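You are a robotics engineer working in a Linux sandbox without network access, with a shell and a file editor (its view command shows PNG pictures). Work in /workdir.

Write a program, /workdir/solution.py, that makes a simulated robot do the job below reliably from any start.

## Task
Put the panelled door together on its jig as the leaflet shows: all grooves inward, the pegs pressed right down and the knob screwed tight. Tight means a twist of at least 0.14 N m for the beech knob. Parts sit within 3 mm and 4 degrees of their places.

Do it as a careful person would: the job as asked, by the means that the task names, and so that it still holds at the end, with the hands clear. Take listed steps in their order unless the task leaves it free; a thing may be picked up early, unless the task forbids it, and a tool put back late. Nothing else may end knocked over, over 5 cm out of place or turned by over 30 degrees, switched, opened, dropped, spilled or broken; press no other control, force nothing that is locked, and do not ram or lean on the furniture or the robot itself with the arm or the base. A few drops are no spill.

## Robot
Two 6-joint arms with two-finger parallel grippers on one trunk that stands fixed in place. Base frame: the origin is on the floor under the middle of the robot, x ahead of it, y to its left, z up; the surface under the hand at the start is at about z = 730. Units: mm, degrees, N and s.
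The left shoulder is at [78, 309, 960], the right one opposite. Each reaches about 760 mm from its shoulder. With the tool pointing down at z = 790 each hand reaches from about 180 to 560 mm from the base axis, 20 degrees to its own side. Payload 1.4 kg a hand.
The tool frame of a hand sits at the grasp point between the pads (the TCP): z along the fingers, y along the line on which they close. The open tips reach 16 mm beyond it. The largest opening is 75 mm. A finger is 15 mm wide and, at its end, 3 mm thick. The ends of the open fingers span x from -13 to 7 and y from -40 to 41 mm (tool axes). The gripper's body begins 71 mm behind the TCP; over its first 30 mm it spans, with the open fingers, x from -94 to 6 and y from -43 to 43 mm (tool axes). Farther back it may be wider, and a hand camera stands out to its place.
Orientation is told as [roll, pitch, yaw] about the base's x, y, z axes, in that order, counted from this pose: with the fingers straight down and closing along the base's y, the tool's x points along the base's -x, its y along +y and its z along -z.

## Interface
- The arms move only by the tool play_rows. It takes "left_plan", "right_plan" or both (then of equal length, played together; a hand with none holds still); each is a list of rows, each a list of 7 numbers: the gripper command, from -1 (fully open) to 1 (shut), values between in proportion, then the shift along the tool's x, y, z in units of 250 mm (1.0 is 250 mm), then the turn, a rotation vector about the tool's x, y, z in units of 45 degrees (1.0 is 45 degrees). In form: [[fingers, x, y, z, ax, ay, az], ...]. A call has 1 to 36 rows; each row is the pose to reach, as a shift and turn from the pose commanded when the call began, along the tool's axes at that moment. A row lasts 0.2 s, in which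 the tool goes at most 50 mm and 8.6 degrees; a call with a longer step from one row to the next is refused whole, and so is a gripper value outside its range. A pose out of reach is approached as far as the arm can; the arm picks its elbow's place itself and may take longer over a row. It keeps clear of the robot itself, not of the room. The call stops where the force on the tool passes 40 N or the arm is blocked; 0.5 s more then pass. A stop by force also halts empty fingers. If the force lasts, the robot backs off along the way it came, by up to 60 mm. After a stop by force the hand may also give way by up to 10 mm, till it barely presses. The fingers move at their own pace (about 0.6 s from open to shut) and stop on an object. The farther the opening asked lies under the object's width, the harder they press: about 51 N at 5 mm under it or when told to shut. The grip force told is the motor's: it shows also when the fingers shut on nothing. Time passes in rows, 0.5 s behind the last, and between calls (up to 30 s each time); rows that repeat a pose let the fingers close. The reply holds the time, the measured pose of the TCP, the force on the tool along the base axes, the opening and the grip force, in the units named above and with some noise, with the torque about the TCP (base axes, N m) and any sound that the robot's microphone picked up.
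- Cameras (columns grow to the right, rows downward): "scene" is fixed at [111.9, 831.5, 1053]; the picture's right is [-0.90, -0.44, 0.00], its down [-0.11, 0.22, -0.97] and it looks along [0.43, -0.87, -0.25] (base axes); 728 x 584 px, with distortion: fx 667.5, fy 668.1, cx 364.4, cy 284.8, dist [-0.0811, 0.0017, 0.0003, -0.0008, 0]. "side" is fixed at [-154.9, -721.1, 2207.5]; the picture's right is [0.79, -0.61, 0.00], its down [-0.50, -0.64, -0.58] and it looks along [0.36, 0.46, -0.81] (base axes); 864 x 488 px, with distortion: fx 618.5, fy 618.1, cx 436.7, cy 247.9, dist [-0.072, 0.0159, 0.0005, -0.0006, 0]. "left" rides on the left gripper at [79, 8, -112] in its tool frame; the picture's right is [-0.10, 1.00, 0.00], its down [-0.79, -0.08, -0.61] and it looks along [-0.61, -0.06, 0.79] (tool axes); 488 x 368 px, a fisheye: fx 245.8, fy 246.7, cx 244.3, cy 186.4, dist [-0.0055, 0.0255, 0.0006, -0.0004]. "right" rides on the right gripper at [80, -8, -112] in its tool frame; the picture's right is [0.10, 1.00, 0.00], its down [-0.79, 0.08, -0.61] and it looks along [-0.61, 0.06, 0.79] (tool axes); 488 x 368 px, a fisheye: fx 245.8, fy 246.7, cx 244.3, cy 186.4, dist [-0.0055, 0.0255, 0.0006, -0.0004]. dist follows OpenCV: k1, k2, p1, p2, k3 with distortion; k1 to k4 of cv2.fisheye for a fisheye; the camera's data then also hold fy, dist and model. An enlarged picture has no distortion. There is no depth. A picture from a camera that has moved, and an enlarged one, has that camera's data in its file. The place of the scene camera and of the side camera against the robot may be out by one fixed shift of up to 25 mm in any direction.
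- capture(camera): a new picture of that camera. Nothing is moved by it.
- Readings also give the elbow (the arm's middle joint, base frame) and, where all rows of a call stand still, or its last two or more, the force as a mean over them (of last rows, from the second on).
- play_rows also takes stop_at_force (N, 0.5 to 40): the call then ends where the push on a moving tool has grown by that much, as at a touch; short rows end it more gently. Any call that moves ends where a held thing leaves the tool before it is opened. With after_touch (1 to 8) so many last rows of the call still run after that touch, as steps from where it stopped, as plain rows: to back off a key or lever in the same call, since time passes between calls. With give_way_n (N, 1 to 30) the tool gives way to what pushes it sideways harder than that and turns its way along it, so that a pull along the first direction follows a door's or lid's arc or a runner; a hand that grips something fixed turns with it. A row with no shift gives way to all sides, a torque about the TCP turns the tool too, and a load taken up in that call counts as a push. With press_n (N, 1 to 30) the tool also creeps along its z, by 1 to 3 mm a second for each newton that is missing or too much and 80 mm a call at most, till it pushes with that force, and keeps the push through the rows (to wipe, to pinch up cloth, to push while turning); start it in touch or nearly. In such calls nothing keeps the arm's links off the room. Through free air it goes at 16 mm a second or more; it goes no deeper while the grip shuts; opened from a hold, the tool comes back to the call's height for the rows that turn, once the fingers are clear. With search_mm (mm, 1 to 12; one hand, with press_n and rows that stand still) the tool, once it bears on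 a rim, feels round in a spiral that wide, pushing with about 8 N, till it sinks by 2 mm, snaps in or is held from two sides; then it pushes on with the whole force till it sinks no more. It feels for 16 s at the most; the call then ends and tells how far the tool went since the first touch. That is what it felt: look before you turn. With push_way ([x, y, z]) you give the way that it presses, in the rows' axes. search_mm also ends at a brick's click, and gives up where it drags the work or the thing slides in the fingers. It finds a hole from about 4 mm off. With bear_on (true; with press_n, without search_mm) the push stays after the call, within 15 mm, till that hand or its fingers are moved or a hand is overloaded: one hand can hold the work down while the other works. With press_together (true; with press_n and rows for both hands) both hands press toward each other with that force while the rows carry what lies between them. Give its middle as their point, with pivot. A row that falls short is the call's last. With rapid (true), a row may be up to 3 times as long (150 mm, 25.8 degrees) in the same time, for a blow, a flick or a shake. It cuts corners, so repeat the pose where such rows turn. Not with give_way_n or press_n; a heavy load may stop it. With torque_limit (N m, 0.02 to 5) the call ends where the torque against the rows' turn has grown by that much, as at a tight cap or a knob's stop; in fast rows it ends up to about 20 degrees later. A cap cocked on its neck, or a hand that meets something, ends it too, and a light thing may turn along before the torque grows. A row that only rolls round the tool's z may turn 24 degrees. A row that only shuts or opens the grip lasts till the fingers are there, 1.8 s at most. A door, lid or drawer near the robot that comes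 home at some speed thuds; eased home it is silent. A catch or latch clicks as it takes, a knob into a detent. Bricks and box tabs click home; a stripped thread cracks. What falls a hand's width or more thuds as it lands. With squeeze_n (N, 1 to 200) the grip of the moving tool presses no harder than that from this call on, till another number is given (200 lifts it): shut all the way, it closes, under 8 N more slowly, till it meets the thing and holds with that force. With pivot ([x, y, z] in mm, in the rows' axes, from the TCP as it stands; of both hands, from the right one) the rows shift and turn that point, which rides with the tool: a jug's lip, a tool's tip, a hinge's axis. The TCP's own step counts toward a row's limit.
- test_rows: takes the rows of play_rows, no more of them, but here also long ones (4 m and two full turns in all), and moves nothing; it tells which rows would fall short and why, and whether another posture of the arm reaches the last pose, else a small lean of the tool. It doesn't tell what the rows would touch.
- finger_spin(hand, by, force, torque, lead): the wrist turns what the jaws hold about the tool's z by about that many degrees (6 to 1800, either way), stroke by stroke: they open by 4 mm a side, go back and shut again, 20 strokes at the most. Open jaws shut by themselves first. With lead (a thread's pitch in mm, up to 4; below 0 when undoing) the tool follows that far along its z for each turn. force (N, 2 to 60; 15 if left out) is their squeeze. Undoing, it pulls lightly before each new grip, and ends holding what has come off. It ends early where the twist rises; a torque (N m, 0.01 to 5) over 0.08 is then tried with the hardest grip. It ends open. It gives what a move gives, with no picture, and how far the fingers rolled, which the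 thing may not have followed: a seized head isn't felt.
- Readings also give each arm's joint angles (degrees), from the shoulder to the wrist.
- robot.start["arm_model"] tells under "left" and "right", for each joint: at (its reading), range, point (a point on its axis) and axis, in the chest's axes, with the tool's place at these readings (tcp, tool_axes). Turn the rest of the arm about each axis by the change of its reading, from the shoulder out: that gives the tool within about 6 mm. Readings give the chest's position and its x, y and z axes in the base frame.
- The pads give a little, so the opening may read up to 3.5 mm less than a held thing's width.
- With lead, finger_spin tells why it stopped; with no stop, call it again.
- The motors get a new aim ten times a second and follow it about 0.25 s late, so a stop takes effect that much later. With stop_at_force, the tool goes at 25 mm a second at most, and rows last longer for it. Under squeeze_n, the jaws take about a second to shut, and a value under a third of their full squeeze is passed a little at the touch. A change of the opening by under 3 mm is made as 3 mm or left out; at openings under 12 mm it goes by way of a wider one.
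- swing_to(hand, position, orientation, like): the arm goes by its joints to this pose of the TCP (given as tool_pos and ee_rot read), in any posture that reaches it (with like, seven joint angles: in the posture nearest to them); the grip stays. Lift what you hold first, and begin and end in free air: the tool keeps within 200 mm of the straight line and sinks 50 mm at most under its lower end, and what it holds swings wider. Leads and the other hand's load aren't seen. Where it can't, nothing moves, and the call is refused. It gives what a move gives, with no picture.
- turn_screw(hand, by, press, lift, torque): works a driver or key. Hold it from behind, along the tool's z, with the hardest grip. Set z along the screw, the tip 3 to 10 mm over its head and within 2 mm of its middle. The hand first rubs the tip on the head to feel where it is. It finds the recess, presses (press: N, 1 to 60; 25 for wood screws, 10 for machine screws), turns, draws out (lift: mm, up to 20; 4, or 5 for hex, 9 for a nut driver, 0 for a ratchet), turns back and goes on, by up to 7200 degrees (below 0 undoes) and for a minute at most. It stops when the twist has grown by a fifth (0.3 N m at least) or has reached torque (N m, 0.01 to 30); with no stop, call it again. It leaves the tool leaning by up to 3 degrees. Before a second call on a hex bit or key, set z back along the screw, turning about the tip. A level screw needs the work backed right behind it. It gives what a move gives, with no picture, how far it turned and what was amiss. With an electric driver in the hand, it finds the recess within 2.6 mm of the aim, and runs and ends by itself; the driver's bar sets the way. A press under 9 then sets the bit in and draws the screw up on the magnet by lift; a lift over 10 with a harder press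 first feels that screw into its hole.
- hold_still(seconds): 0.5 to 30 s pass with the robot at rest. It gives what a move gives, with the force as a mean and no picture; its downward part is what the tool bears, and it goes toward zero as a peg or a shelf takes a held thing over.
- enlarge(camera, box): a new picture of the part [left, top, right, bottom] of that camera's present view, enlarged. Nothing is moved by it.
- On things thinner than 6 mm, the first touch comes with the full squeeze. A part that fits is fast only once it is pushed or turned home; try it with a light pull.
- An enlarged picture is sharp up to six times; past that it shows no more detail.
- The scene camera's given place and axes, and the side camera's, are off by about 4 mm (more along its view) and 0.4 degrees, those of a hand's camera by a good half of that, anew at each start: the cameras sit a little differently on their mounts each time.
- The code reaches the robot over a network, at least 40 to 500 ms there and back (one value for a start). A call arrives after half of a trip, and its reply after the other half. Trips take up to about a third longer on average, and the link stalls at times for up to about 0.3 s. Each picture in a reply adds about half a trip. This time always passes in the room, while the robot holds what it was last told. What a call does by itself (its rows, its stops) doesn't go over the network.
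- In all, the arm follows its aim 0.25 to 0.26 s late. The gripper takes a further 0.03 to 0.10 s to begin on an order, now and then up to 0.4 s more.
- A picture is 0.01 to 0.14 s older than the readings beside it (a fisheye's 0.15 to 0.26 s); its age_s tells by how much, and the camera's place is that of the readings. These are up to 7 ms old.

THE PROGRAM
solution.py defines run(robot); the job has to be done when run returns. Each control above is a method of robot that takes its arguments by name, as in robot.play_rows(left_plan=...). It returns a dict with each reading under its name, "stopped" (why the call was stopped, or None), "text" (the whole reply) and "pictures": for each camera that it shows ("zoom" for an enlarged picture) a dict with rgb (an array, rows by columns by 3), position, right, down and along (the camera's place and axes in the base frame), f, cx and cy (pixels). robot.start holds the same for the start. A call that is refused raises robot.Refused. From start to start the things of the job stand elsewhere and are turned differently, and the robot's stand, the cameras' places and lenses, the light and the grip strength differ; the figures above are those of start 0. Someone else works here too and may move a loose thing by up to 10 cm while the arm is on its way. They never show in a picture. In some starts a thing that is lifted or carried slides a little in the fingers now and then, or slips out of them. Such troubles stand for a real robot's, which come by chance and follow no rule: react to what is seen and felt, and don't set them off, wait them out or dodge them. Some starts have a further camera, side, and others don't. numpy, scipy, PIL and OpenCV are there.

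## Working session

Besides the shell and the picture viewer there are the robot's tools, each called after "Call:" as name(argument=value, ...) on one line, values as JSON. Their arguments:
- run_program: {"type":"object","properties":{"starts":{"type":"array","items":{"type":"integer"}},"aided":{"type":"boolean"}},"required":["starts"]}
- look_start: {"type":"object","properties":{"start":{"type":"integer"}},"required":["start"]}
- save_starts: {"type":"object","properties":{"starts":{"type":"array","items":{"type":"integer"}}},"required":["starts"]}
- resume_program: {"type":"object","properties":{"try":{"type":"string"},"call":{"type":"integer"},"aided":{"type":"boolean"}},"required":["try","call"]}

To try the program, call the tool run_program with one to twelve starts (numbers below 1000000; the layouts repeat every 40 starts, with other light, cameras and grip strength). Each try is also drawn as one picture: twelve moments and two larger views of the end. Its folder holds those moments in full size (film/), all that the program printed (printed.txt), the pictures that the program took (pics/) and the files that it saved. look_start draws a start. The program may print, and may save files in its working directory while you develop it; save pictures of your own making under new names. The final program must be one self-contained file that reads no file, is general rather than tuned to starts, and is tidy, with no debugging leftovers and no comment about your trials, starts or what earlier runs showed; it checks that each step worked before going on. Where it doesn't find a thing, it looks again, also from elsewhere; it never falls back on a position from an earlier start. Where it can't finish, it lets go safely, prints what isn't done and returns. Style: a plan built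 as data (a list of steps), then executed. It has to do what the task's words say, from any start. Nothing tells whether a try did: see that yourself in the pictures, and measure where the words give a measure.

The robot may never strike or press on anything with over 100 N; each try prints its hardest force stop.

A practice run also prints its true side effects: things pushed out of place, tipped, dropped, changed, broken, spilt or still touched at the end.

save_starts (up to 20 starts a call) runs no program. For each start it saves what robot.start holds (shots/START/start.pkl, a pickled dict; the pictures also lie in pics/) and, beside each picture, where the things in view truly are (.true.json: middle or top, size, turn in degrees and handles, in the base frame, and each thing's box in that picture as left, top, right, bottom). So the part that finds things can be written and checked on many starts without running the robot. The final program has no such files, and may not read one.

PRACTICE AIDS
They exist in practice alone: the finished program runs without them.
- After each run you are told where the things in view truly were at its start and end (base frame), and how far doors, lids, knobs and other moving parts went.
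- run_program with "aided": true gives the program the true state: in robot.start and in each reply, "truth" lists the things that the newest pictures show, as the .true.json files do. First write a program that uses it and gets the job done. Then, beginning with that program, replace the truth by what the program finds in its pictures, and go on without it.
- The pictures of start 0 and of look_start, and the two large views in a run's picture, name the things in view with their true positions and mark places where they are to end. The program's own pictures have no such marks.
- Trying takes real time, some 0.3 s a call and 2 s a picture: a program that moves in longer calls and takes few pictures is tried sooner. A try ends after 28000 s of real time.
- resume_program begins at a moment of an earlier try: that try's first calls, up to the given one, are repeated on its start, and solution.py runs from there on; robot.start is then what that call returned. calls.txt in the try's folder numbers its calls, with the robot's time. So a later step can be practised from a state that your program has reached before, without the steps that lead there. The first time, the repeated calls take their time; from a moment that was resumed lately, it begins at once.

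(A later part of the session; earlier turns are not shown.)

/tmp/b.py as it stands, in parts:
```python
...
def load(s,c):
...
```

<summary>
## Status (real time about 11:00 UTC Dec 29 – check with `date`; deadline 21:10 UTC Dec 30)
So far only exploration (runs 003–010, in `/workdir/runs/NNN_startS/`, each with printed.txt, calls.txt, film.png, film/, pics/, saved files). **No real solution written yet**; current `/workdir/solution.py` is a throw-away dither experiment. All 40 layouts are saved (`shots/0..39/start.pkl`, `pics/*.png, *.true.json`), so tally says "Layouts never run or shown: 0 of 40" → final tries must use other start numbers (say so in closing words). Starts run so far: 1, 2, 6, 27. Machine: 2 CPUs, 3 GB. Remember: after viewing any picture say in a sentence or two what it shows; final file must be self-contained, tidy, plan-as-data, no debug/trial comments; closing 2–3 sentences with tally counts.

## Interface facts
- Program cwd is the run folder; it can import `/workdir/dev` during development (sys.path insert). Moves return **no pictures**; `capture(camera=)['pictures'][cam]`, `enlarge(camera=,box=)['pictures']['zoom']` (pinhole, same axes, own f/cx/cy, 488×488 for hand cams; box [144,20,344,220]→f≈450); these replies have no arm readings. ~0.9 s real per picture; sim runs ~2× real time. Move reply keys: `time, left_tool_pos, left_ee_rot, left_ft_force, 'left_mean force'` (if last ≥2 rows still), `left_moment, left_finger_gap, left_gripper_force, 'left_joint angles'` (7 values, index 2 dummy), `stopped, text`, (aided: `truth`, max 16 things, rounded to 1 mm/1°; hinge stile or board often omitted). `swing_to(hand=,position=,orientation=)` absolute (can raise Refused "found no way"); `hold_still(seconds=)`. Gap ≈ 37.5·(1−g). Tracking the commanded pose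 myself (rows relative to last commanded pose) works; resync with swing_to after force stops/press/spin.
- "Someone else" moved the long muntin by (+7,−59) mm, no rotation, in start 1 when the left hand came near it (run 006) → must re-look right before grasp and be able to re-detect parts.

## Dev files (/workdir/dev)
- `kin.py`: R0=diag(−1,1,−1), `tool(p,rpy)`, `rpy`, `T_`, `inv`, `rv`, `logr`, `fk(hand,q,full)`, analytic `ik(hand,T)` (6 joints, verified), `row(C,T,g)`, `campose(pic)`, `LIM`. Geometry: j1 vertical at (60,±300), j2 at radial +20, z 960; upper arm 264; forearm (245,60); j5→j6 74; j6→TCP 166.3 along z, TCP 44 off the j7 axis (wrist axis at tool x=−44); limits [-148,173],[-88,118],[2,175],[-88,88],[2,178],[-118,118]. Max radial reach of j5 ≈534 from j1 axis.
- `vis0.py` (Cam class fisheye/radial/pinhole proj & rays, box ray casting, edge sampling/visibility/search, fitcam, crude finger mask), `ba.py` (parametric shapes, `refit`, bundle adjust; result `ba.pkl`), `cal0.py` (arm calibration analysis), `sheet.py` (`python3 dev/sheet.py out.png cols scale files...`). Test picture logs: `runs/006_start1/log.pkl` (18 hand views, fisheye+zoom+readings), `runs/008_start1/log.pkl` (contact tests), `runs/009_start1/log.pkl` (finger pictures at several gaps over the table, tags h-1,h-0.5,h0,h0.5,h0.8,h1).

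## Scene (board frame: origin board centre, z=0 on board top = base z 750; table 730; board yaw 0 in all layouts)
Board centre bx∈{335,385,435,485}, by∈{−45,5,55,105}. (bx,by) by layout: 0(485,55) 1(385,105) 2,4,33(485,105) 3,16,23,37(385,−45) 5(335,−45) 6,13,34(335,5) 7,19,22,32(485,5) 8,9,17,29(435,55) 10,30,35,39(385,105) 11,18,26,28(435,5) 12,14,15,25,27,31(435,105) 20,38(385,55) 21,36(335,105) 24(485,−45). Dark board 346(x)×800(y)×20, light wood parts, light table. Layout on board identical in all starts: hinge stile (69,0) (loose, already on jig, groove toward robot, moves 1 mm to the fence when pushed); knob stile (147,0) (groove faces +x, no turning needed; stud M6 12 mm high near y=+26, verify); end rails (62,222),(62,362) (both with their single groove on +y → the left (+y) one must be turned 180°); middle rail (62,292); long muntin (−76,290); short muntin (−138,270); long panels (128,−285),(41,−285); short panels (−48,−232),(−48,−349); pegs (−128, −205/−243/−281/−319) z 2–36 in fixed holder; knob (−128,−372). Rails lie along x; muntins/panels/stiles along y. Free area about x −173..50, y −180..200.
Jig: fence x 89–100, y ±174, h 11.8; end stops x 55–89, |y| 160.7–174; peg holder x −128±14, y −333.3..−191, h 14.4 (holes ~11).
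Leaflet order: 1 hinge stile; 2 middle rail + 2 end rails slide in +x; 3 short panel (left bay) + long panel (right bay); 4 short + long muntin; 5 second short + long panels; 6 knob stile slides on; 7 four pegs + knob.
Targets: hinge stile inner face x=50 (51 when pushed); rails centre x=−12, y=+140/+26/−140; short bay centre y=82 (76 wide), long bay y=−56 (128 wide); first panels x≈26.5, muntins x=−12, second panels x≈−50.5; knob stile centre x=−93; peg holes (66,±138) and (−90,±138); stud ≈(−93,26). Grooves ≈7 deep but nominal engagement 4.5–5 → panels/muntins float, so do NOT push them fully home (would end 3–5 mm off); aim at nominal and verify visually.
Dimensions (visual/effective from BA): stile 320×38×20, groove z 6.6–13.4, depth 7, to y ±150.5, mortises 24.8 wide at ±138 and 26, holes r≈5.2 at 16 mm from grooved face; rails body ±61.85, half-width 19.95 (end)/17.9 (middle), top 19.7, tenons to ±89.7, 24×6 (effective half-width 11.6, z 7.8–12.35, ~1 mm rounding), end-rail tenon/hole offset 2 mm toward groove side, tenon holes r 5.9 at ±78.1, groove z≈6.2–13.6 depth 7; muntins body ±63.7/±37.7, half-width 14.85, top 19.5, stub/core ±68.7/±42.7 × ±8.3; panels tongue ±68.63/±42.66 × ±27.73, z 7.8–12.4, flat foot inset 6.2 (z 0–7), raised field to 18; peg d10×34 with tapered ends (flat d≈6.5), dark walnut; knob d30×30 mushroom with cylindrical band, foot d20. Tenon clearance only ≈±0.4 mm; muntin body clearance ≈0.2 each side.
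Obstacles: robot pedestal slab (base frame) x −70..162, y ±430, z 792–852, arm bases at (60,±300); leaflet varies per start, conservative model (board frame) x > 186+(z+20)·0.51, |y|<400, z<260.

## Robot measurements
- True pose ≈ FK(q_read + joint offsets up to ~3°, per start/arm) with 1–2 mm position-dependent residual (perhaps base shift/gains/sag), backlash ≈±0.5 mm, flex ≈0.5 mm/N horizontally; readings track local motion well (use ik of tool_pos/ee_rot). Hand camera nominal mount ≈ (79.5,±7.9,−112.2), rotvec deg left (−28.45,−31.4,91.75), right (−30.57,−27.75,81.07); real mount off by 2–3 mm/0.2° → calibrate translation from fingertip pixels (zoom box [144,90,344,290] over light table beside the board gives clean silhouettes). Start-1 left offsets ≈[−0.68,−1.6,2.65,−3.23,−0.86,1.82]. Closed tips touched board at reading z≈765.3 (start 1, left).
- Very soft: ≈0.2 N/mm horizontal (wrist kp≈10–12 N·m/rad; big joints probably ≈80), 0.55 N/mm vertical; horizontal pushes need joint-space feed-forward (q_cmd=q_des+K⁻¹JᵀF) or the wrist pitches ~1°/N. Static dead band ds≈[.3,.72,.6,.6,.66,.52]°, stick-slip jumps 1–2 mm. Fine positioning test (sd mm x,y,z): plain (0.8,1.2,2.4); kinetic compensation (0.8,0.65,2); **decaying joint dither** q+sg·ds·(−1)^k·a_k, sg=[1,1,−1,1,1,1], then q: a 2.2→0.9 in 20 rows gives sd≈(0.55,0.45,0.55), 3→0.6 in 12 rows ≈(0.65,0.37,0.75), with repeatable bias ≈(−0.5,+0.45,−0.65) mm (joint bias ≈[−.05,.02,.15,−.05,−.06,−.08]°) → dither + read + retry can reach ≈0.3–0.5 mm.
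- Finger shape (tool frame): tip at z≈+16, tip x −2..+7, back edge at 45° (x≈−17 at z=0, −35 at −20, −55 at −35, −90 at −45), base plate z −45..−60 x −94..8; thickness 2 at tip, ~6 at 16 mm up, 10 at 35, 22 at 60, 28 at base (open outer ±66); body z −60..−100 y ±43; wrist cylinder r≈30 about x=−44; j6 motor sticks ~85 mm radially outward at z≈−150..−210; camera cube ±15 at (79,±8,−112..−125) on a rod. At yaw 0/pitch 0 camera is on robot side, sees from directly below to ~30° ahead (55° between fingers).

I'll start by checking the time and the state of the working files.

```bash
cd /workdir; ls; ls dev runs; cat dev/kin.py; cat dev/vis0.py
```

```text
dev
pics
runs
shots
solution.py
start0
dev:
__pycache__
ba.pkl
ba.py
cal0.py
kin.py
kin0.py
sheet.py
vis0.py

runs:
003_start1
004_start1
005_start1
006_start1
007_start27
007_start6
008_start1
009_start1
010_start1
010_start2
import numpy as np, math
from scipy.spatial.transform import Rotation as Ro
R0=np.diag([-1.,1,-1])
def rv(v): return Ro.from_rotvec(np.asarray(v,float)).as_matrix()
def T_(R=np.eye(3),p=(0,0,0)):
    T=np.eye(4);T[:3,:3]=R;T[:3,3]=p;return T
def inv(T): return T_(T[:3,:3].T,-T[:3,:3].T@T[:3,3])
def tool(p,rpy): return T_(Ro.from_euler('xyz',rpy,degrees=True).as_matrix()@R0,p)
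def rpy(T): return Ro.from_matrix(T[:3,:3]@R0).as_euler('xyz',degrees=True)
def logr(R): return Ro.from_matrix(R).as_rotvec()
REF=np.array([0,0,90,90,90,0.])
def screws(hand):
    s=1 if hand=='left' else -1
    P=np.array([[60,300*s,960],[80,300*s,960],[80,300*s,1224],[325,300*s,1284],[325,300*s,1210],[325,300*s,1210.]])
    A=np.array([[0,0,-s],[0,1,0],[0,1,0],[0,1,0],[s,0,0],[0,0,s]],float)
    return P,A,T_(R0,[281,300*s,1043.7])
def fk(hand,q,full=False):
    P,A,M=screws(hand);T=np.eye(4);ps=[];ax=[];Ts=[]
    for i in range(6):
        ps.append(T[:3,:3]@P[i]+T[:3,3]);ax.append(T[:3,:3]@A[i])
        R=rv(A[i]*math.radians(q[i]-REF[i]));T=T@T_(R,P[i]-R@P[i]);Ts.append(T)
    if full: return T@M,np.array(ps),np.array(ax),Ts
    return T@M
def q6(r,hand): return np.array(r[hand+'_joint angles'])[[0,1,3,4,5,6]]
def campose(p):
    R=np.array([p['right'],p['down'],p['along']],float).T
    u,_,v=np.linalg.svd(R);return T_(u@v,p['position'])
LIM=np.array([[-148,173],[-88,118],[2,175],[-88,88],[2,178],[-118,118.]])
def ik(hand,T):
    s=1 if hand=='left' else -1
    x,z=T[:3,0],T[:3,2];W=T[:3,3]-166.3*z-44*x-[60,300*s,960]
    a=math.atan2(W[1],W[0]);e=np.array([math.cos(a),math.sin(a),0]);n=np.array([-e[1],e[0],0])
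    b=math.asin(np.clip(z@n,-1,1));ph=math.atan2(-(z@e),-z[2])
    r=math.hypot(W[0],W[1])+74*math.sin(ph)-20;h=W[2]+74*math.cos(ph)
    L1,L2=264,math.hypot(245,60);d=math.hypot(r,h);c=(d*d-L1*L1-L2*L2)/(2*L1*L2)
    if abs(c)>1: return None
    el=math.acos(c);q2=math.atan2(r,h)-math.atan2(L2*math.sin(el),L1+L2*math.cos(el));q3=el+math.atan2(60,245)
    q=np.degrees([-s*a,q2,q3,ph-q2-q3+math.pi,math.pi/2+s*b,0])
    R=fk(hand,q)[:3,:3];q[5]=-s*math.degrees(math.atan2(x@R[:,1],x@R[:,0]))
    return q
def row(C,T,g):
    D=inv(C)@T;return [float(g),*map(float,D[:3,3]/250),*map(float,np.degrees(logr(D[:3,:3]))/45)]
import numpy as np, cv2, math
from kin import *
class Cam:
    def __init__(s,p):
        s.rgb=p['rgb'];s.h,s.w=s.rgb.shape[:2];s.f=np.array([p['f'],p.get('fy',p['f'])]);s.c=np.array([p['cx'],p['cy']])
        s.model=p.get('model','pin');s.k=np.array(p.get('dist',[0]*5));s.T=campose(p)
        im=s.rgb.astype(np.float32); s.g=0.6*im[...,0]+0.4*im[...,1]
    def proj(s,P):
        if s.model=='fisheye':
            r=np.hypot(P[:,0],P[:,1])+1e-9;t=np.arctan2(r,P[:,2]);t2=t*t;k=s.k
            d=t*(1+t2*(k[0]+t2*(k[1]+t2*(k[2]+t2*k[3]))))
            return P[:,:2]*(d/r)[:,None]*s.f+s.c
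        u=P[:,:2]/np.maximum(P[:,2:],1e-3)
        if s.model=='radial':
            k=s.k;r2=np.minimum((u*u).sum(1),1.5);x,y=u.T;m=1+k[0]*r2+k[1]*r2*r2
            u=np.stack([x*m+2*k[2]*x*y+k[3]*(r2+2*x*x),y*m+k[2]*(r2+2*y*y)+2*k[3]*x*y],1)
        return u*s.f+s.c
    def rays(s,uv):
        u=(uv-s.c)/s.f
        if s.model=='fisheye':
            d=np.hypot(*u.T)+1e-9;t=d.copy();k=s.k
            for _ in range(6):
                t2=t*t;t=d/(1+t2*(k[0]+t2*(k[1]+t2*(k[2]+t2*k[3]))))
            return np.c_[u*(np.sin(t)/d)[:,None],np.cos(t)]
        if s.model=='radial':
            u=cv2.undistortPoints(u.reshape(-1,1,2),np.eye(3),s.k).reshape(-1,2)
        v=np.c_[u,np.ones(len(u))];return v/np.linalg.norm(v,axis=1,keepdims=True)
def xf(T,P): return P@T[:3,:3].T+T[:3,3]
G=dict(RB=61,TW=12,TZ0=6.5,TZ1=13.5,GD=6,GZ0=6,GZ1=14,ML=64,MS=38,MTW=9,PZ0=7,PZ1=13,FX=98,FH=14,SY=170,SX=56,HW=13,HY0=-334,HY1=-190,HH=14,MRW=12,BH=0,FY=170,SG=0)
def shapes(g):
    S={}
    def rail(w,both,tw):
        return [[-g['RB'],g['RB'],-w,w,0,g['GZ0']],[-g['RB'],g['RB'],-w,w,g['GZ1'],20],[-g['RB'],g['RB'],-w+(g['GD'] if both else 0),w-g['GD'],g['GZ0'],g['GZ1']],[-90,90,-tw,tw,g['TZ0'],g['TZ1']]]
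    S['end rail']=rail(20,0,g['TW']);S['middle rail']=rail(18,1,g['MRW'])
    for n,l,b in(('long',69,g['ML']),('short',43,g['MS'])):
        S[n+' muntin']=[[-15,15,-b,b,0,g['GZ0']],[-15,15,-b,b,g['GZ1'],20],[-g['MTW'],g['MTW'],-l,l,g['TZ0'],g['TZ1']]]
        S[n+' panel']=[[-28,28,-l,l,g['PZ0'],g['PZ1']]]
    S['knob stile']=[[-19,19,-160,160,0,20]];S['hinge stile']=[[-19,19,-160,160,0,20]]
    S['board']=[[-173,173,-400,400,-20,0]]
    S['jig']=[[88+g['SG'],g['FX'],-g['FY'],g['FY'],0,g['FH']],[g['SX'],88,160,g['SY'],0,g['FH']],[g['SX'],88,-g['SY'],-160,0,g['FH']],[-128-g['HW'],-128+g['HW'],g['HY0'],g['HY1'],0,g['HH']]]
    S['peg']=[[-5,5,-5,5,2,36]];S['knob']=[[-15,15,-15,15,0,30]]
    return {k:np.array(v,float).reshape(-1,3,2) for k,v in S.items()}
LAY=[('board',0,0),('jig',0,0),('knob stile',147,0),('hinge stile',69,0),('end rail',62,222),('end rail',62,362),('middle rail',62,292),('long muntin',-76,290),('short muntin',-138,270),('long panel',128,-285),('long panel',41,-285),('short panel',-48,-232),('short panel',-48,-349),('knob',-128,-372)]+[('peg',-128,-205-38*i) for i in range(4)]
def boxes(g,lay=LAY):
    S=shapes(g);B=[];N=[]
    for n,x,y in lay:
        for b in S[n]: B.append(b+np.array([x,y,0])[:,None]);N.append(n)
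    return np.array(B),np.array(N)
def edge_plan(B,N,step):
    out=[]
    for i,b in enumerate(B):
        if N[i] in('peg','knob'): continue
        for a in range(3):
            o=[k for k in range(3) if k!=a];L=b[a,1]-b[a,0];n=max(1,int(L/step))
            for s0 in(0,1):
                for s1 in(0,1):
                    for t in (np.arange(n)+.5)/n:
                        w=np.zeros(3);w[a]=t;w[o[0]]=s0;w[o[1]]=s1;out.append([i,a,*w])
    return np.array(out)
def edge_pts(B,plan):
    b=B[plan[:,0].astype(int)];return b[:,:,0]+(b[:,:,1]-b[:,:,0])*plan[:,2:]
def cast(B,o,d):
    iv=1/np.where(np.abs(d)<1e-9,1e-9,d)
    t=(B[None]-o[None,None,:,None])*iv[:,None,:,None]
    lo=t.min(3);hi=t.max(3).min(2);ax=lo.argmax(2);lo=lo.max(2)
    lo=np.where((lo<hi)&(lo>0),lo,np.inf);k=lo.argmin(1);r=np.arange(len(d))
    return np.where(np.isfinite(lo[r,k]),k,-1),ax[r,k],lo[r,k]
def finger_mask(cam,uv,hand):
    # crude: in fisheye pixels
    r=cam.rays(uv);t=np.arccos(r[:,2]);p=r[:,:2]/(np.hypot(r[:,0],r[:,1])[:,None]+1e-9)*t[:,None]*246+[244,186]
    if hand=='right': p[:,0]=488-p[:,0]
    m=np.zeros(len(p),bool)
    for poly in([(178,148),(192,160),(192,368),(70,368),(85,250)],[(296,138),(312,140),(412,250),(420,368),(298,368)],[(0,255),(488,255),(488,400),(0,400)]):
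        m|=np.array([cv2.pointPolygonTest(np.array(poly,np.float32),(float(a),float(b)),False)>=0 for a,b in p],bool)
    return m|(t>1.1)
def visible(cam,T,B,N,plan,hand):
    P=edge_pts(B,plan);D=np.eye(3)[plan[:,1].astype(int)];Ti=inv(T)
    Pc=xf(Ti,P);uv=cam.proj(Pc);ok=(Pc[:,2]>20)&(uv>4).all(1)&(uv[:,0]<cam.w-5)&(uv[:,1]<cam.h-5)
    i=np.nonzero(ok)[0]
    if hand: i=i[~finger_mask(cam,uv[i],hand)]
    t=cam.proj(xf(Ti,P[i]+D[i]*.1))-uv[i];t/=np.linalg.norm(t,axis=1,keepdims=True)+1e-12;n=np.c_[-t[:,1],t[:,0]]
    dist=np.linalg.norm(Pc[i],axis=1);cl=[];near=[]
    for s in(-3,-.05,.05,3):
        k,ax,tt=cast(B,T[:3,3],cam.rays(uv[i]+n*s)@T[:3,:3].T)
        c=np.where(k<0,2,np.where((N[k]=='board'),np.where(ax==2,0,1),np.where(ax==2,2,1)));c=np.where((k>=0)&np.isin(N[k],['peg','knob']),-9,c)
        cl.append(c);near.append(np.abs(tt-dist)<1.5)
    good=(near[1]|near[2])&(cl[0]==cl[1])&(cl[2]==cl[3])&(cl[1]!=cl[2])&(cl[1]>=0)&(cl[2]>=0)
    return i[good],n[good],np.sign(cl[2]-cl[1])[good],(np.minimum(cl[1],cl[2])==0)[good]
def search(cam,uv,n,pol,R):
    s=np.arange(-R-1,R+1.01,.5);t=np.c_[n[:,1],-n[:,0]];pr=0
    for a in(-1.5,0,1.5):
        q=(uv+t*a)[:,None]+s[None,:,None]*n[:,None];q=q.astype(np.float32)
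        pr=pr+cv2.remap(cam.g,q[...,0],q[...,1],cv2.INTER_CUBIC,borderMode=cv2.BORDER_REPLICATE)/3
    g=(pr[:,3:]-pr[:,:-3])*pol[:,None];s=(s[3:]+s[:-3])/2
    k=(g[:,1:-1]*np.exp(-.3*(s[1:-1]/R)**2)).argmax(1)+1;r=np.arange(len(g));a,b,c=g[r,k-1],g[r,k],g[r,k+1]
    den=a-2*b+c;off=np.clip(np.where(den<0,.5*(a-c)/np.minimum(den,-1e-6),0),-1,1)
    return s[k]+off*.5,b
def dT(x): return T_(rv(x[3:]/200),x[:3])
def fitcam(cam,T,B,N,plan,hand,Rs=(30,20,12,8,5,3,3)):
    P=edge_pts(B,plan)
    for R in Rs:
        i,n,pol,sil=visible(cam,T,B,N,plan,hand)
        if R>6: i,n,pol,sil=i[sil],n[sil],pol[sil],sil[sil]
        uv=cam.proj(xf(inv(T),P[i]));d,st=search(cam,uv,n,pol,R);tg=((uv*n).sum(1)+d)
        for it in range(6):
            f=lambda x:(cam.proj(xf(inv(T@dT(x)),P[i]))*n).sum(1)-tg
            r=f(np.zeros(6));J=np.stack([(f(e*1e-3)-r)/1e-3 for e in np.eye(6)],1)
            w=np.clip(st/25,0,1)**2/(1+(r/(R/(3+it)))**2)**2
            x=-np.linalg.solve(J.T@(J*w[:,None])+np.eye(6)*.02*(R/3)**2,J.T@(w*r));T=T@dT(x)
    return T,dict(i=i,n=n,tg=tg,st=st,r=r,sil=sil,uv=cam.proj(xf(inv(T),P[i])))
def overlay(cam,info,k=2):
    im=cv2.resize(cam.rgb,None,fx=k,fy=k,interpolation=cv2.INTER_CUBIC)
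    for p,r in zip(info['uv'],info['r']):
        q=np.round((p+.5)*k-.5).astype(int);cv2.circle(im,tuple(map(int,q)),1,(0,255,0) if abs(r)<.7 else (255,0,0),-1)
    return im
```

```bash
cd /workdir; cat dev/ba.py; cat solution.py; cat shots/0/pics/*scene.true.json | head -c 6000
```

```text
import sys;sys.path.insert(0,'/workdir/dev')
from vis0 import *
import vis0,pickle
from PIL import Image
np.set_printoptions(precision=2,suppress=True,linewidth=160)
G=dict(RB=62,TW=11,TZ0=7,TZ1=13,GD=7,GZ0=6,GZ1=14,ML=63,MS=37,MTW=8,PZ0=7,PZ1=13,FX=100,FH=12,SY=172,SX=56,HW=13,HY0=-334,HY1=-190,HH=14,MRW=11,SG=0,SY0=160.5,
 RW=20,MW=18,RL=90,RH=20,SW=19,SL=160,SH=20,PW=28,PL=69,PS=43,UW=15,UH=20,UL=69,US=43,SGY=152,SGD=7,SZ0=6,SZ1=14,MO=12,HR=5.5,HX=0,HY=140,KX=0,TR=6.5,TX=79,PB=5,BX=173,BY=400,TO=2,TOH=2,SY1=160.5)
G.update(TW=10,HX=-3,KX=3,HY=138,TX=78,TR=5.7,HR=5.2,SY=174,SG=1,SX=55,HW=14,HY0=-333,HY1=-191,MRW=12,ML=63.7,MS=37.7,PB=6,SGY=149)
def shapes(g):
    S={}
    def rail(w,both,tw):
        return [[-g['RB'],g['RB'],-w,w,0,g['GZ0']],[-g['RB'],g['RB'],-w,w,g['GZ1'],g['RH']],[-g['RB'],g['RB'],-w+(g['GD'] if both else 0),w-g['GD'],g['GZ0'],g['GZ1']],[-g['RL'],g['RL'],-tw+(0 if both else g['TO']),tw+(0 if both else g['TO']),g['TZ0'],g['TZ1']]]
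    S['end rail']=rail(g['RW'],0,g['TW']);S['middle rail']=rail(g['MW'],1,g['MRW'])
    for n,l,b,pl in(('long',g['UL'],g['ML'],g['PL']),('short',g['US'],g['MS'],g['PS'])):
        S[n+' muntin']=[[-g['UW'],g['UW'],-b,b,0,g['GZ0']],[-g['UW'],g['UW'],-b,b,g['GZ1'],g['UH']],[-g['MTW'],g['MTW'],-l,l,g['TZ0'],g['TZ1']]]
        S[n+' panel']=[[-g['PW'],g['PW'],-pl,pl,g['PZ0'],g['PZ1']],[-28+g['PB'],28-g['PB'],-pl+g['PB'],pl-g['PB'],0,7]]
    w,l=g['SW'],g['SL'];m=g['MO']
    st=np.array([[-w,w,-l,l,0,g['SZ0']],[-w,w,-l,l,g['SZ1'],g['SH']],[-w,w,-l,-g['SGY'],g['SZ0'],g['SZ1']],[-w,w,g['SGY'],l,g['SZ0'],g['SZ1']],[-w+g['SGD'],w,-138+m-2,26-m,g['SZ0'],g['SZ1']],[-w+g['SGD'],w,26+m,138-m+2,g['SZ0'],g['SZ1']],[12,w,-l,l,g['SZ0'],g['SZ1']]])
    S['hinge stile']=st;k=st.copy();k[:,:2]=-st[:,1::-1];S['knob stile']=k
    S['board']=[[-g['BX'],g['BX'],-g['BY'],g['BY'],-20,0]]
    S['jig']=[[88+g['SG'],g['FX'],-g['SY'],g['SY'],0,g['FH']],[g['SX'],88+g['SG'],g['SY0'],g['SY'],0,g['FH']],[g['SX'],88+g['SG'],-g['SY'],-g['SY1'],0,g['FH']],[-128-g['HW'],-128+g['HW'],g['HY0'],g['HY1'],0,g['HH']]]
    S['peg']=[[-5,5,-5,5,2,36]];S['knob']=[[-15,15,-15,15,0,30]]
    return {k:np.array(v,float).reshape(-1,3,2) for k,v in S.items()}
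vis0.shapes=shapes
A=np.arange(16)*np.pi/8;U=np.c_[np.cos(A),np.sin(A),0*A]
def circles(g):
    C=[]
    for s in(-1,1):
        C+=[[69+g['HX'],s*g['HY'],g['SH'],g['HR']],[147+g['KX'],s*g['HY'],g['SH'],g['HR']],[62+s*g['TX'],222+g['TOH'],g['TZ1'],g['TR']],[62+s*g['TX'],362+g['TOH'],g['TZ1'],g['TR']]]
    C=np.array(C);return (C[:,None,:3]+C[:,None,3:]*U).reshape(-1,3),np.tile(U,(len(C),1))
def meas(cam,T,g,lay,plan,hand,R):
    B,N=boxes(g,lay);i,n,pol,sil=visible(cam,T,B,N,plan,hand);P=edge_pts(B,plan)
    Q,V=circles(g);Ti=inv(T);uq=cam.proj(xf(Ti,Q));d=Q-T[:3,3];L=np.linalg.norm(d,axis=1)
    ok=(uq>5).all(1)&(uq[:,0]<cam.w-6)&(uq[:,1]<cam.h-6)&(np.abs(cast(B,T[:3,3],d/L[:,None])[2]-L)<1)&(xf(Ti,Q)[:,2]>20)
    j=np.nonzero(ok)[0]
    if hand: j=j[~finger_mask(cam,uq[j],hand)]
    t=cam.proj(xf(Ti,Q[j]+.1*np.c_[-V[j,1],V[j,0],V[j,2]]))-uq[j];m=np.c_[-t[:,1],t[:,0]];m/=np.linalg.norm(m,axis=1,keepdims=True)
    m*=np.sign(((cam.proj(xf(Ti,Q[j]+.1*V[j]))-uq[j])*m).sum(1))[:,None]
    idx=np.r_[i,len(P)+j];n=np.r_[n,m];pol=np.r_[pol,np.ones(len(j))];uv=cam.proj(xf(Ti,np.r_[P,Q][idx]))
    d,st=search(cam,uv,n,pol,R);return idx,n,(uv*n).sum(1)+d,st
def allpts(g,lay,plan): return np.r_[edge_pts(boxes(g,lay)[0],plan),circles(g)[0]]
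def refit(cams,T,g,lay,plan,hand,Rs):
    P=allpts(g,lay,plan)
    for R in Rs:
        M=[meas(c,T,g,lay,plan,hand,max(2.5,R*c.f[0]/cams[0].f[0])) for c in cams[:1 if R>3 else 99]]
        for it in range(4):
            f=lambda x:np.concatenate([((c.proj(xf(inv(T@dT(x)),P[m[0]]))*m[1]).sum(1)-m[2])*(cams[0].f[0]/c.f[0]) for c,m in zip(cams,M)])
            r=f(np.zeros(6));J=np.stack([(f(e*1e-3)-r)/1e-3 for e in np.eye(6)],1);st=np.concatenate([m[3] for m in M])
            w=np.clip(st/20,0,1)**2/(1+(r/(R/(2+it)))**2)**2
            T=T@dT(-np.linalg.solve(J.T@(J*w[:,None])+np.eye(6)*.02*(R/3)**2,J.T@(w*r)))
    return T,np.mean(np.abs(r)<.6)
if __name__=='__main__':
    V=[]
    TB=T_(p=[385,105,750]);res=pickle.load(open('/tmp/res6.pkl','rb'));log=pickle.load(open('/workdir/runs/006_start1/log.pkl','rb'))
    for e in log:
        lay=[l for l in LAY if l[0]!='long muntin'] if e['tag'] not in 'abcd' else LAY
        cams=[Cam(p) for p in e['pics']];T=inv(TB)@cams[0].T
        L=e['hand']=='left';T=T_(rv(np.radians([0,-2.5,2.5] if L else [-2.4,-1.1,.4]))@T[:3,:3],T[:3,3]+([-6,1,0] if L else [-2,2,-1]))
        V.append(dict(tag=e['tag'],cams=cams,T=T,lay=lay,hand=e['hand'],Rs=(10,7,5,3,2)))
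    for s,b in((6,(335,5)),(27,(435,105))):
        st=pickle.load(open(f'/workdir/shots/{s}/start.pkl','rb'));lg=pickle.load(open(f'/workdir/runs/007_start{s}/log.pkl','rb'))
        for c in('scene','side'):
            cams=[Cam(st['pictures'][c])]+[Cam(e['pic']) for e in lg if e['cam']==c]
            V.append(dict(tag=f'{s}{c}',cams=cams,T=inv(T_(p=[*b,750]))@cams[0].T,lay=LAY,hand=None,Rs=(25,18,12,8,5,4,2,1)))
    for v in V:
        v['plan']=edge_plan(*boxes(G,v['lay']),5);v['T'],q=refit(v['cams'],v['T'],G,v['lay'],v['plan'],v['hand'],v['Rs']);v['q']=q;print(v['tag'],round(q,2),end='; ')
    V=[v for v in V if v['q']>.55];K=list(G);G0=dict(G)
    for rnd,R in enumerate((6,4,3,2.5)):
        for v in V: v['M']=[meas(c,v['T'],G,v['lay'],v['plan'],v['hand'],R if k else max(2.5,R/2)) for k,c in enumerate(v['cams'])]
        for it in range(3):
            n=len(K)+6*len(V);H=np.zeros((n,n));b=np.zeros(n);cache={}
            for a,v in enumerate(V):
                key=len(v['lay'])
                if key not in cache: cache[key]=[allpts(G,v['lay'],v['plan'])]+[allpts({**G,k:G[k]+1e-3},v['lay'],v['plan']) for k in K]
                Ps=cache[key]
                for c,m in zip(v['cams'],v['M']):
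                    f=lambda T,P:(c.proj(xf(inv(T),P[m[0]]))*m[1]).sum(1)-m[2]
                    r=f(v['T'],Ps[0]);J=np.stack([(f(v['T'],P)-r)/1e-3 for P in Ps[1:]]+[(f(v['T']@dT(e*1e-3),Ps[0])-r)/1e-3 for e in np.eye(6)],1)
                    w=np.clip(m[3]/20,0,1)**2/(1+(r/(R/(2+it)))**2)**2;ix=np.r_[:len(K),len(K)+6*a+np.arange(6)]
                    H[np.ix_(ix,ix)]+=J.T@(J*w[:,None]);b[ix]+=J.T@(w*r)
            H+=np.eye(n)*.05;x=-np.linalg.solve(H,b)
            for k,d in zip(K,x): G[k]+=d
            for a,v in enumerate(V): v['T']=v['T']@dT(x[len(K)+6*a:][:6])
        sd=np.sqrt(np.diag(np.linalg.inv(H)))
    print();print(' '.join(f'{k}={G[k]:.2f}({s:.2f})' for k,s in zip(K,sd)))
    pickle.dump((G,{v['tag']:v['T'] for v in V}),open('/workdir/dev/ba.pkl','wb'))
import sys;sys.path.insert(0,'/workdir/dev')
import numpy as np, pickle, time
from kin import *
np.set_printoptions(precision=2,suppress=True,linewidth=200)
def run(robot):
    h='left';S={};rng=np.random.default_rng(0);log=[]
    def rd(r): return tool(r[h+'_tool_pos'],r[h+'_ee_rot'])
    def play(qs):
        C=S['c'];Ts=[fk(h,q) for q in qs];r=robot.play_rows(left_plan=[row(C,T,1) for T in Ts]);S['c']=Ts[-1];S['q']=ik(h,rd(r));S['T']=rd(r);S['qc']=qs[-1]
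    p=np.array([430,150,860.]);robot.swing_to(hand='right',position=[300,-330,950],orientation=[0,0,0]);robot.swing_to(hand=h,position=list(p),orientation=[0,0,0]);S['c']=tool(p,[0,0,0]);play([ik(h,S['c'])]*3)
    ds=np.array([.3,.72,.6,.6,.66,.52]);dk=np.array([.15,.5,.35,.2,.3,.15]);sg=np.array([1,1,-1,1,1,1])
    def dith(a,n,hold=1,end=.6): return lambda q:[q+sg*ds*(-1)**k*b for k,b in enumerate(np.linspace(a,end,n)) for _ in range(hold)]+[q]
    def comp(q): return [q+dk*np.sign(q-S['q'])]*2
    def kick(q):
        e=q-S['q'];s=np.sign(e)*(np.abs(e)>.06);return [q+ds*s*1.0,q+dk*s]
    def back(q):
        return [q-sg*2*ds,q-sg*2*ds,q-sg*ds*.5,q+sg*dk,q+sg*dk]
    st={'plain':lambda q:[q]*2,'comp':comp,'kick':kick,'back':back,'d2':dith(2,8),'d3':dith(3,12),'d2l':dith(2.2,20,1,.9),'dh':dith(1.6,8,2)}
    t=time.time()
    for name,f in st.items():
        E=[];Q=[]
        for i in range(14):
            T=tool(np.array(S['T'][:3,3]*.8+.2*p)+rng.normal(0,2.5,3),rng.normal(0,.4,3));q=ik(h,T);q0=S['q'];play(f(q));E.append(S['T'][:3,3]-T[:3,3]);Q.append(S['q']-q);log.append((name,q0,q,S['q']))
        print(name,'mean',np.mean(E,0),'sd',np.std(E,0),'q',np.mean(Q,0),np.std(Q,0),round(time.time()-t))
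    pickle.dump(log,open('log.pkl','wb'))
{"time_s": 0.0, "things": [{"name": "knob stile", "centre": [632.0, 55.0, 766.0], "size": [320.0, 38.0, 32.0], "yaw": -90.0, "tilt": 0, "foot_top_z": [750.0, 782.0], "box": [185, 290, 334, 368]}, {"name": "end rail", "centre": [547.0, 277.0, 760.0], "size": [40.0, 180.0, 20.0], "yaw": -90.0, "tilt": 0, "foot_top_z": [750.0, 770.0], "box": [152, 364, 295, 413]}, {"name": "end rail", "centre": [547.0, 417.0, 760.0], "size": [40.0, 180.0, 20.0], "yaw": -90.0, "tilt": 0, "foot_top_z": [750.0, 770.0], "box": [51, 409, 212, 476]}, {"name": "middle rail", "centre": [547.0, 347.0, 760.0], "size": [36.0, 180.0, 20.0], "yaw": -90.0, "tilt": 0, "foot_top_z": [750.0, 770.0], "box": [106, 385, 259, 441]}, {"name": "long muntin", "centre": [409.0, 345.0, 760.0], "size": [138.0, 30.0, 20.0], "yaw": -90.0, "tilt": 0, "foot_top_z": [750.0, 770.0], "box": [241, 402, 342, 485]}, {"name": "short muntin", "centre": [347.0, 325.0, 760.0], "size": [86.0, 30.0, 20.0], "yaw": -90.0, "tilt": 0, "foot_top_z": [750.0, 770.0], "box": [332, 416, 397, 477]}, {"name": "long panel", "centre": [613.0, -230.0, 759.0], "size": [138.0, 56.0, 18.0], "yaw": -90.0, "tilt": 0, "foot_top_z": [750.0, 768.0], "box": [336, 271, 396, 297]}, {"name": "short panel", "centre": [437.0, -177.0, 759.0], "size": [86.0, 56.0, 18.0], "yaw": -90.0, "tilt": 0, "foot_top_z": [750.0, 768.0], "box": [426, 291, 475, 314]}, {"name": "long panel", "centre": [526.0, -230.0, 759.0], "size": [138.0, 56.0, 18.0], "yaw": -90.0, "tilt": 0, "foot_top_z": [750.0, 768.0], "box": [382, 275, 440, 303]}, {"name": "short panel", "centre": [437.0, -294.0, 759.0], "size": [86.0, 56.0, 18.0], "yaw": -90.0, "tilt": 0, "foot_top_z": [750.0, 768.0], "box": [449, 276, 494, 297]}, {"name": "walnut peg", "centre":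 [357.0, -150.0, 769.0], "size": [10.0, 10.0, 34.0], "yaw": -90.0, "tilt": 0, "foot_top_z": [752.0, 786.0], "box": [491, 294, 499, 310]}, {"name": "walnut peg", "centre": [357.0, -188.0, 769.0], "size": [10.0, 10.0, 34.0], "yaw": -90.0, "tilt": 0, "foot_top_z": [752.0, 786.0], "box": [498, 289, 505, 304]}, {"name": "walnut peg", "centre": [357.0, -226.0, 769.0], "size": [10.0, 10.0, 34.0], "yaw": -90.0, "tilt": 0, "foot_top_z": [752.0, 786.0], "box": [504, 284, 511, 299]}, {"name": "walnut peg", "centre": [357.0, -264.0, 769.0], "size": [10.0, 10.0, 34.0], "yaw": -90.0, "tilt": 0, "foot_top_z": [752.0, 786.0], "box": [510, 279, 516, 293]}, {"name": "beech knob", "centre": [357.0, -317.0, 765.0], "size": [30.0, 30.0, 30.0], "yaw": -90.0, "tilt": 0, "foot_top_z": [750.0, 780.0], "box": [512, 276, 529, 294]}, {"name": "door jig board", "centre": [485.0, 55.0, 747.0], "size": [800.0, 346.0, 34.0], "yaw": -90.0, "tilt": 0, "foot_top_z": [730.0, 764.0], "box": [15, 275, 548, 561]}]}
```

View /workdir/start0/pics/000_scene.png

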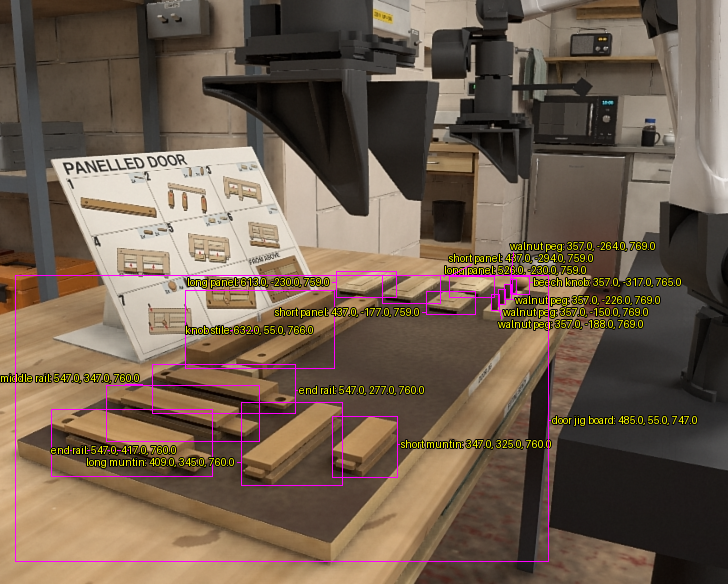

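The scene picture shows the dark jig board with the loose parts on it, the leaflet behind it and the left gripper above. I'll look at the hand-camera views again before writing the vision code.

```bash
cd /workdir; ls runs/006_start1 runs/006_start1/pics | head -100; python3 - <<'E'
import pickle
log=pickle.load(open('runs/006_start1/log.pkl','rb'))
for e in log: print(e['tag'],e['hand'],[k for k in e], e['r'][e['hand']+'_tool_pos'] if 'r' in e else '', e['r'][e['hand']+'_ee_rot'] if 'r' in e else '')
print({k:v for k,v in log[0]['pics'][0].items() if k!='rgb'})
print({k:v for k,v in log[0]['pics'][1].items() if k!='rgb'})
E
cat dev/cal0.py; cat dev/sheet.py
```

```text
runs/006_start1:
a_0.png
a_1.png
b_0.png
b_1.png
c_0.png
c_1.png
calls.txt
d_0.png
d_1.png
e_0.png
e_1.png
f_0.png
f_1.png
film
film.png
g_0.png
g_1.png
h_0.png
h_1.png
i_0.png
i_1.png
j_0.png
j_1.png
l_0.png
log.pkl
m_0.png
m_1.png
o_0.png
o_1.png
p_0.png
p_1.png
pics
printed.txt
q_0.png
q_1.png
r_0.png
r_1.png
s_0.png
s_1.png
solution.py
t_0.png
t_1.png

runs/006_start1/pics:
000_left.json
000_left.png
000_right.json
000_right.png
000_scene.json
000_scene.png
000_side.json
000_side.png
003_left.json
003_left.png
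004_zoom.json
004_zoom.png
008_left.json
008_left.png
009_zoom.json
009_zoom.png
013_left.json
013_left.png
014_zoom.json
014_zoom.png
017_left.json
017_left.png
018_zoom.json
018_zoom.png
022_left.json
022_left.png
023_zoom.json
023_zoom.png
027_left.json
027_left.png
028_zoom.json
028_zoom.png
031_left.json
031_left.png
032_zoom.json
032_zoom.png
036_left.json
036_left.png
037_zoom.json
037_zoom.png
041_left.json
041_left.png
042_zoom.json
042_zoom.png
045_left.json
045_left.png
046_zoom.json
046_zoom.png
051_left.json
051_left.png
055_right.json
055_right.png
056_zoom.json
056_zoom.png
060_right.json
a left ['tag', 'hand', 'read', 'pics']  
b left ['tag', 'hand', 'read', 'pics']  
c left ['tag', 'hand', 'read', 'pics']  
d left ['tag', 'hand', 'read', 'pics']  
e left ['tag', 'hand', 'read', 'pics']  
f left ['tag', 'hand', 'read', 'pics']  
g left ['tag', 'hand', 'read', 'pics']  
h left ['tag', 'hand', 'read', 'pics']  
i left ['tag', 'hand', 'read', 'pics']  
j left ['tag', 'hand', 'read', 'pics']  
l left ['tag', 'hand', 'read', 'pics']  
m right ['tag', 'hand', 'read', 'pics']  
o right ['tag', 'hand', 'read', 'pics']  
p right ['tag', 'hand', 'read', 'pics']  
q right ['tag', 'hand', 'read', 'pics']  
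r right ['tag', 'hand', 'read', 'pics']  
s right ['tag', 'hand', 'read', 'pics']  
t right ['tag', 'hand', 'read', 'pics']  
{'position': array([ 364.3,  404. , 1014.2]), 'right': array([0.0885, 0.9961, 0.0067]), 'down': array([ 0.7834, -0.0738,  0.6171]), 'along': array([ 0.6151, -0.0494, -0.7869]), 'f': 245.8, 'cx': 244.3, 'cy': 186.4, 'fy': 246.7, 'dist': array([-0.0055,  0.0255,  0.0006, -0.0004]), 'model': 'fisheye', 'age_s': 0.243}
{'position': array([ 364.3,  403.9, 1014.2]), 'right': array([0.0886, 0.9961, 0.0067]), 'down': array([ 0.7834, -0.0739,  0.6171]), 'along': array([ 0.6151, -0.0495, -0.7868]), 'f': 475.0, 'cx': 244.6, 'cy': 411.6, 'age_s': 0.222}
import sys;sys.path.insert(0,'/workdir/dev')
from ba import *
from scipy.optimize import least_squares
G,Ts=pickle.load(open('/workdir/dev/ba.pkl','rb'))
TB=T_(p=[385,105,750])
log=pickle.load(open('/workdir/runs/006_start1/log.pkl','rb'))
def rq(r,h): return ik(h,tool(r[h+'_tool_pos'],r[h+'_ee_rot']))
def jac(h,q):
    T,P,A,_=fk(h,q,True);return np.r_[np.cross(A,T[:3,3]-P).T/1000,A.T]
def grav(h,q):
    T,P,A,_=fk(h,q,True);m=[(1,(P[1]+P[2])/2,1.4),(2,(P[2]+P[3])/2,1.0),(3,P[4],.45),(5,T[:3,3]-110*T[:3,2]-44*T[:3,0],1.0)]
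    return np.array([sum(A[j]@np.cross(c-P[j],[0,0,-9.81*w])/1000 for l,c,w in m if l>=j) for j in range(6)])
def err(A,B):
    D=inv(A)@B;p=np.array([0,-60,130.]);return np.r_[A[:3,:3]@(D[:3,:3]@p+D[:3,3]-p),A[:3,:3]@np.degrees(logr(D[:3,:3]))*3]
M={}
for h in('left','right'):
    E=[e for e in log if e['hand']==h and e['tag'] in Ts]
    C0=inv(tool(E[0]['read'][h+'_tool_pos'],E[0]['read'][h+'_ee_rot']))@campose(E[0]['pics'][0])
    def pred(x,q): return fk(h,q+x[:6]+x[12:18]*grav(h,q))@C0@T_(rv(np.radians(x[9:12])),x[6:9])
    for sg in(1e-4,.3):
        f=lambda x:np.r_[np.concatenate([err(pred(x,rq(e['read'],h)),TB@Ts[e['tag']]) for e in E]),.5*x/np.r_[[3]*6,[2]*3,[.3]*3,[sg]*6]]
        x=least_squares(f,np.zeros(18)).x;print(h,x);print('rms',np.sqrt((f(x)[:-18].reshape(-1,6)**2).mean(0)))
    print(f(x)[:-18].reshape(-1,6));M[h]=(x,C0)
h='left';x,C0=M[h]
lg=pickle.load(open('/workdir/runs/008_start1/log.pkl','rb'))
t=np.array([-jac(h,rq(e['read'],h)).T@np.r_[e['read']['left_mean force'],e['read']['left_moment']] for e in lg]);d=np.radians([ik(h,e['cmd'])-rq(e['read'],h) for e in lg])
print('kp',(t*d).sum(0)/(d*d).sum(0))
plan=edge_plan(*boxes(G,LAY),5)
for e in lg:
    if e['pic']:
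        q=rq(e['read'],h);P=fk(h,q+x[:6]+x[12:18]*grav(h,q))@C0@T_(rv(np.radians(x[9:12])),x[6:9])
        T,ql=refit([Cam(e['pic'])],inv(TB)@P,G,LAY,plan,h,(8,5,3,2));print(e['tag'],round(ql,2),err(P,TB@T),e['read']['left_mean force'],e['read']['left_tool_pos'])
import sys
from PIL import Image, ImageDraw
import os
def sheet(files,cols,out,scale=1):
    ims=[Image.open(f).convert('RGB') for f in files]
    if scale!=1: ims=[i.resize((int(i.width*scale),int(i.height*scale)),Image.LANCZOS) for i in ims]
    W=max(i.width for i in ims);H=max(i.height for i in ims)
    rows=(len(ims)+cols-1)//cols
    o=Image.new('RGB',(W*cols,H*rows)); d=ImageDraw.Draw(o)
    for k,i in enumerate(ims):
        o.paste(i,((k%cols)*W,(k//cols)*H)); d.text(((k%cols)*W+3,(k//cols)*H+3),os.path.basename(files[k]),fill=(255,255,0))
    o.save(out)
if __name__=='__main__':
    sheet(sys.argv[4:],int(sys.argv[2]),sys.argv[1],float(sys.argv[3]))
```

```bash
cd /workdir/runs/006_start1; python3 ../../dev/sheet.py /tmp/s1.png 4 0.9 a_0.png b_0.png c_0.png d_0.png e_0.png f_0.png g_0.png h_0.png i_0.png j_0.png m_0.png o_0.png p_0.png q_0.png r_0.png s_0.png; python3 - <<'E'
import pickle
log=pickle.load(open('log.pkl','rb'))
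for e in log: print(e['tag'],e['hand'],e['read'][e['hand']+'_tool_pos'], e['read'][e['hand']+'_ee_rot'])
E
```

```text
a left [443.8, 397.3, 902.3] [0.4, -0.3, 0.5]
b left [326.1, 394.9, 858.6] [0.3, 0.4, 0.1]
c left [444.0, 397.2, 832.9] [0.4, -0.3, -0.1]
d left [446.6, 394.9, 856.9] [0.4, -0.1, 89.6]
e left [444.0, 396.9, 856.1] [-0.8, -0.1, -89.6]
f left [316.1, 395.0, 839.6] [-0.4, 0.0, -89.8]
g left [444.3, 234.9, 862.2] [-0.1, -0.5, -0.1]
h left [385.5, 235.0, 798.3] [0.0, -29.3, 0.0]
i left [384.6, 134.7, 801.9] [-0.4, -30.0, 0.0]
j left [483.5, 236.0, 862.6] [0.2, 0.1, -89.7]
l left [357.1, 407.2, 948.9] [0.2, -0.2, -0.1]
m right [386.6, -21.9, 805.0] [0.7, -30.2, 0.0]
o right [465.0, -182.3, 862.4] [-0.2, -0.6, -0.3]
p right [346.1, -182.2, 857.1] [-0.3, 0.2, 0.3]
q right [339.0, -127.0, 812.9] [0.1, -0.6, 0.2]
r right [338.5, -127.5, 827.6] [0.0, 0.1, 89.4]
s right [285.8, -234.9, 829.5] [-0.3, -0.1, -89.7]
t right [283.9, -236.1, 830.3] [-0.1, 0.1, -0.4]
```

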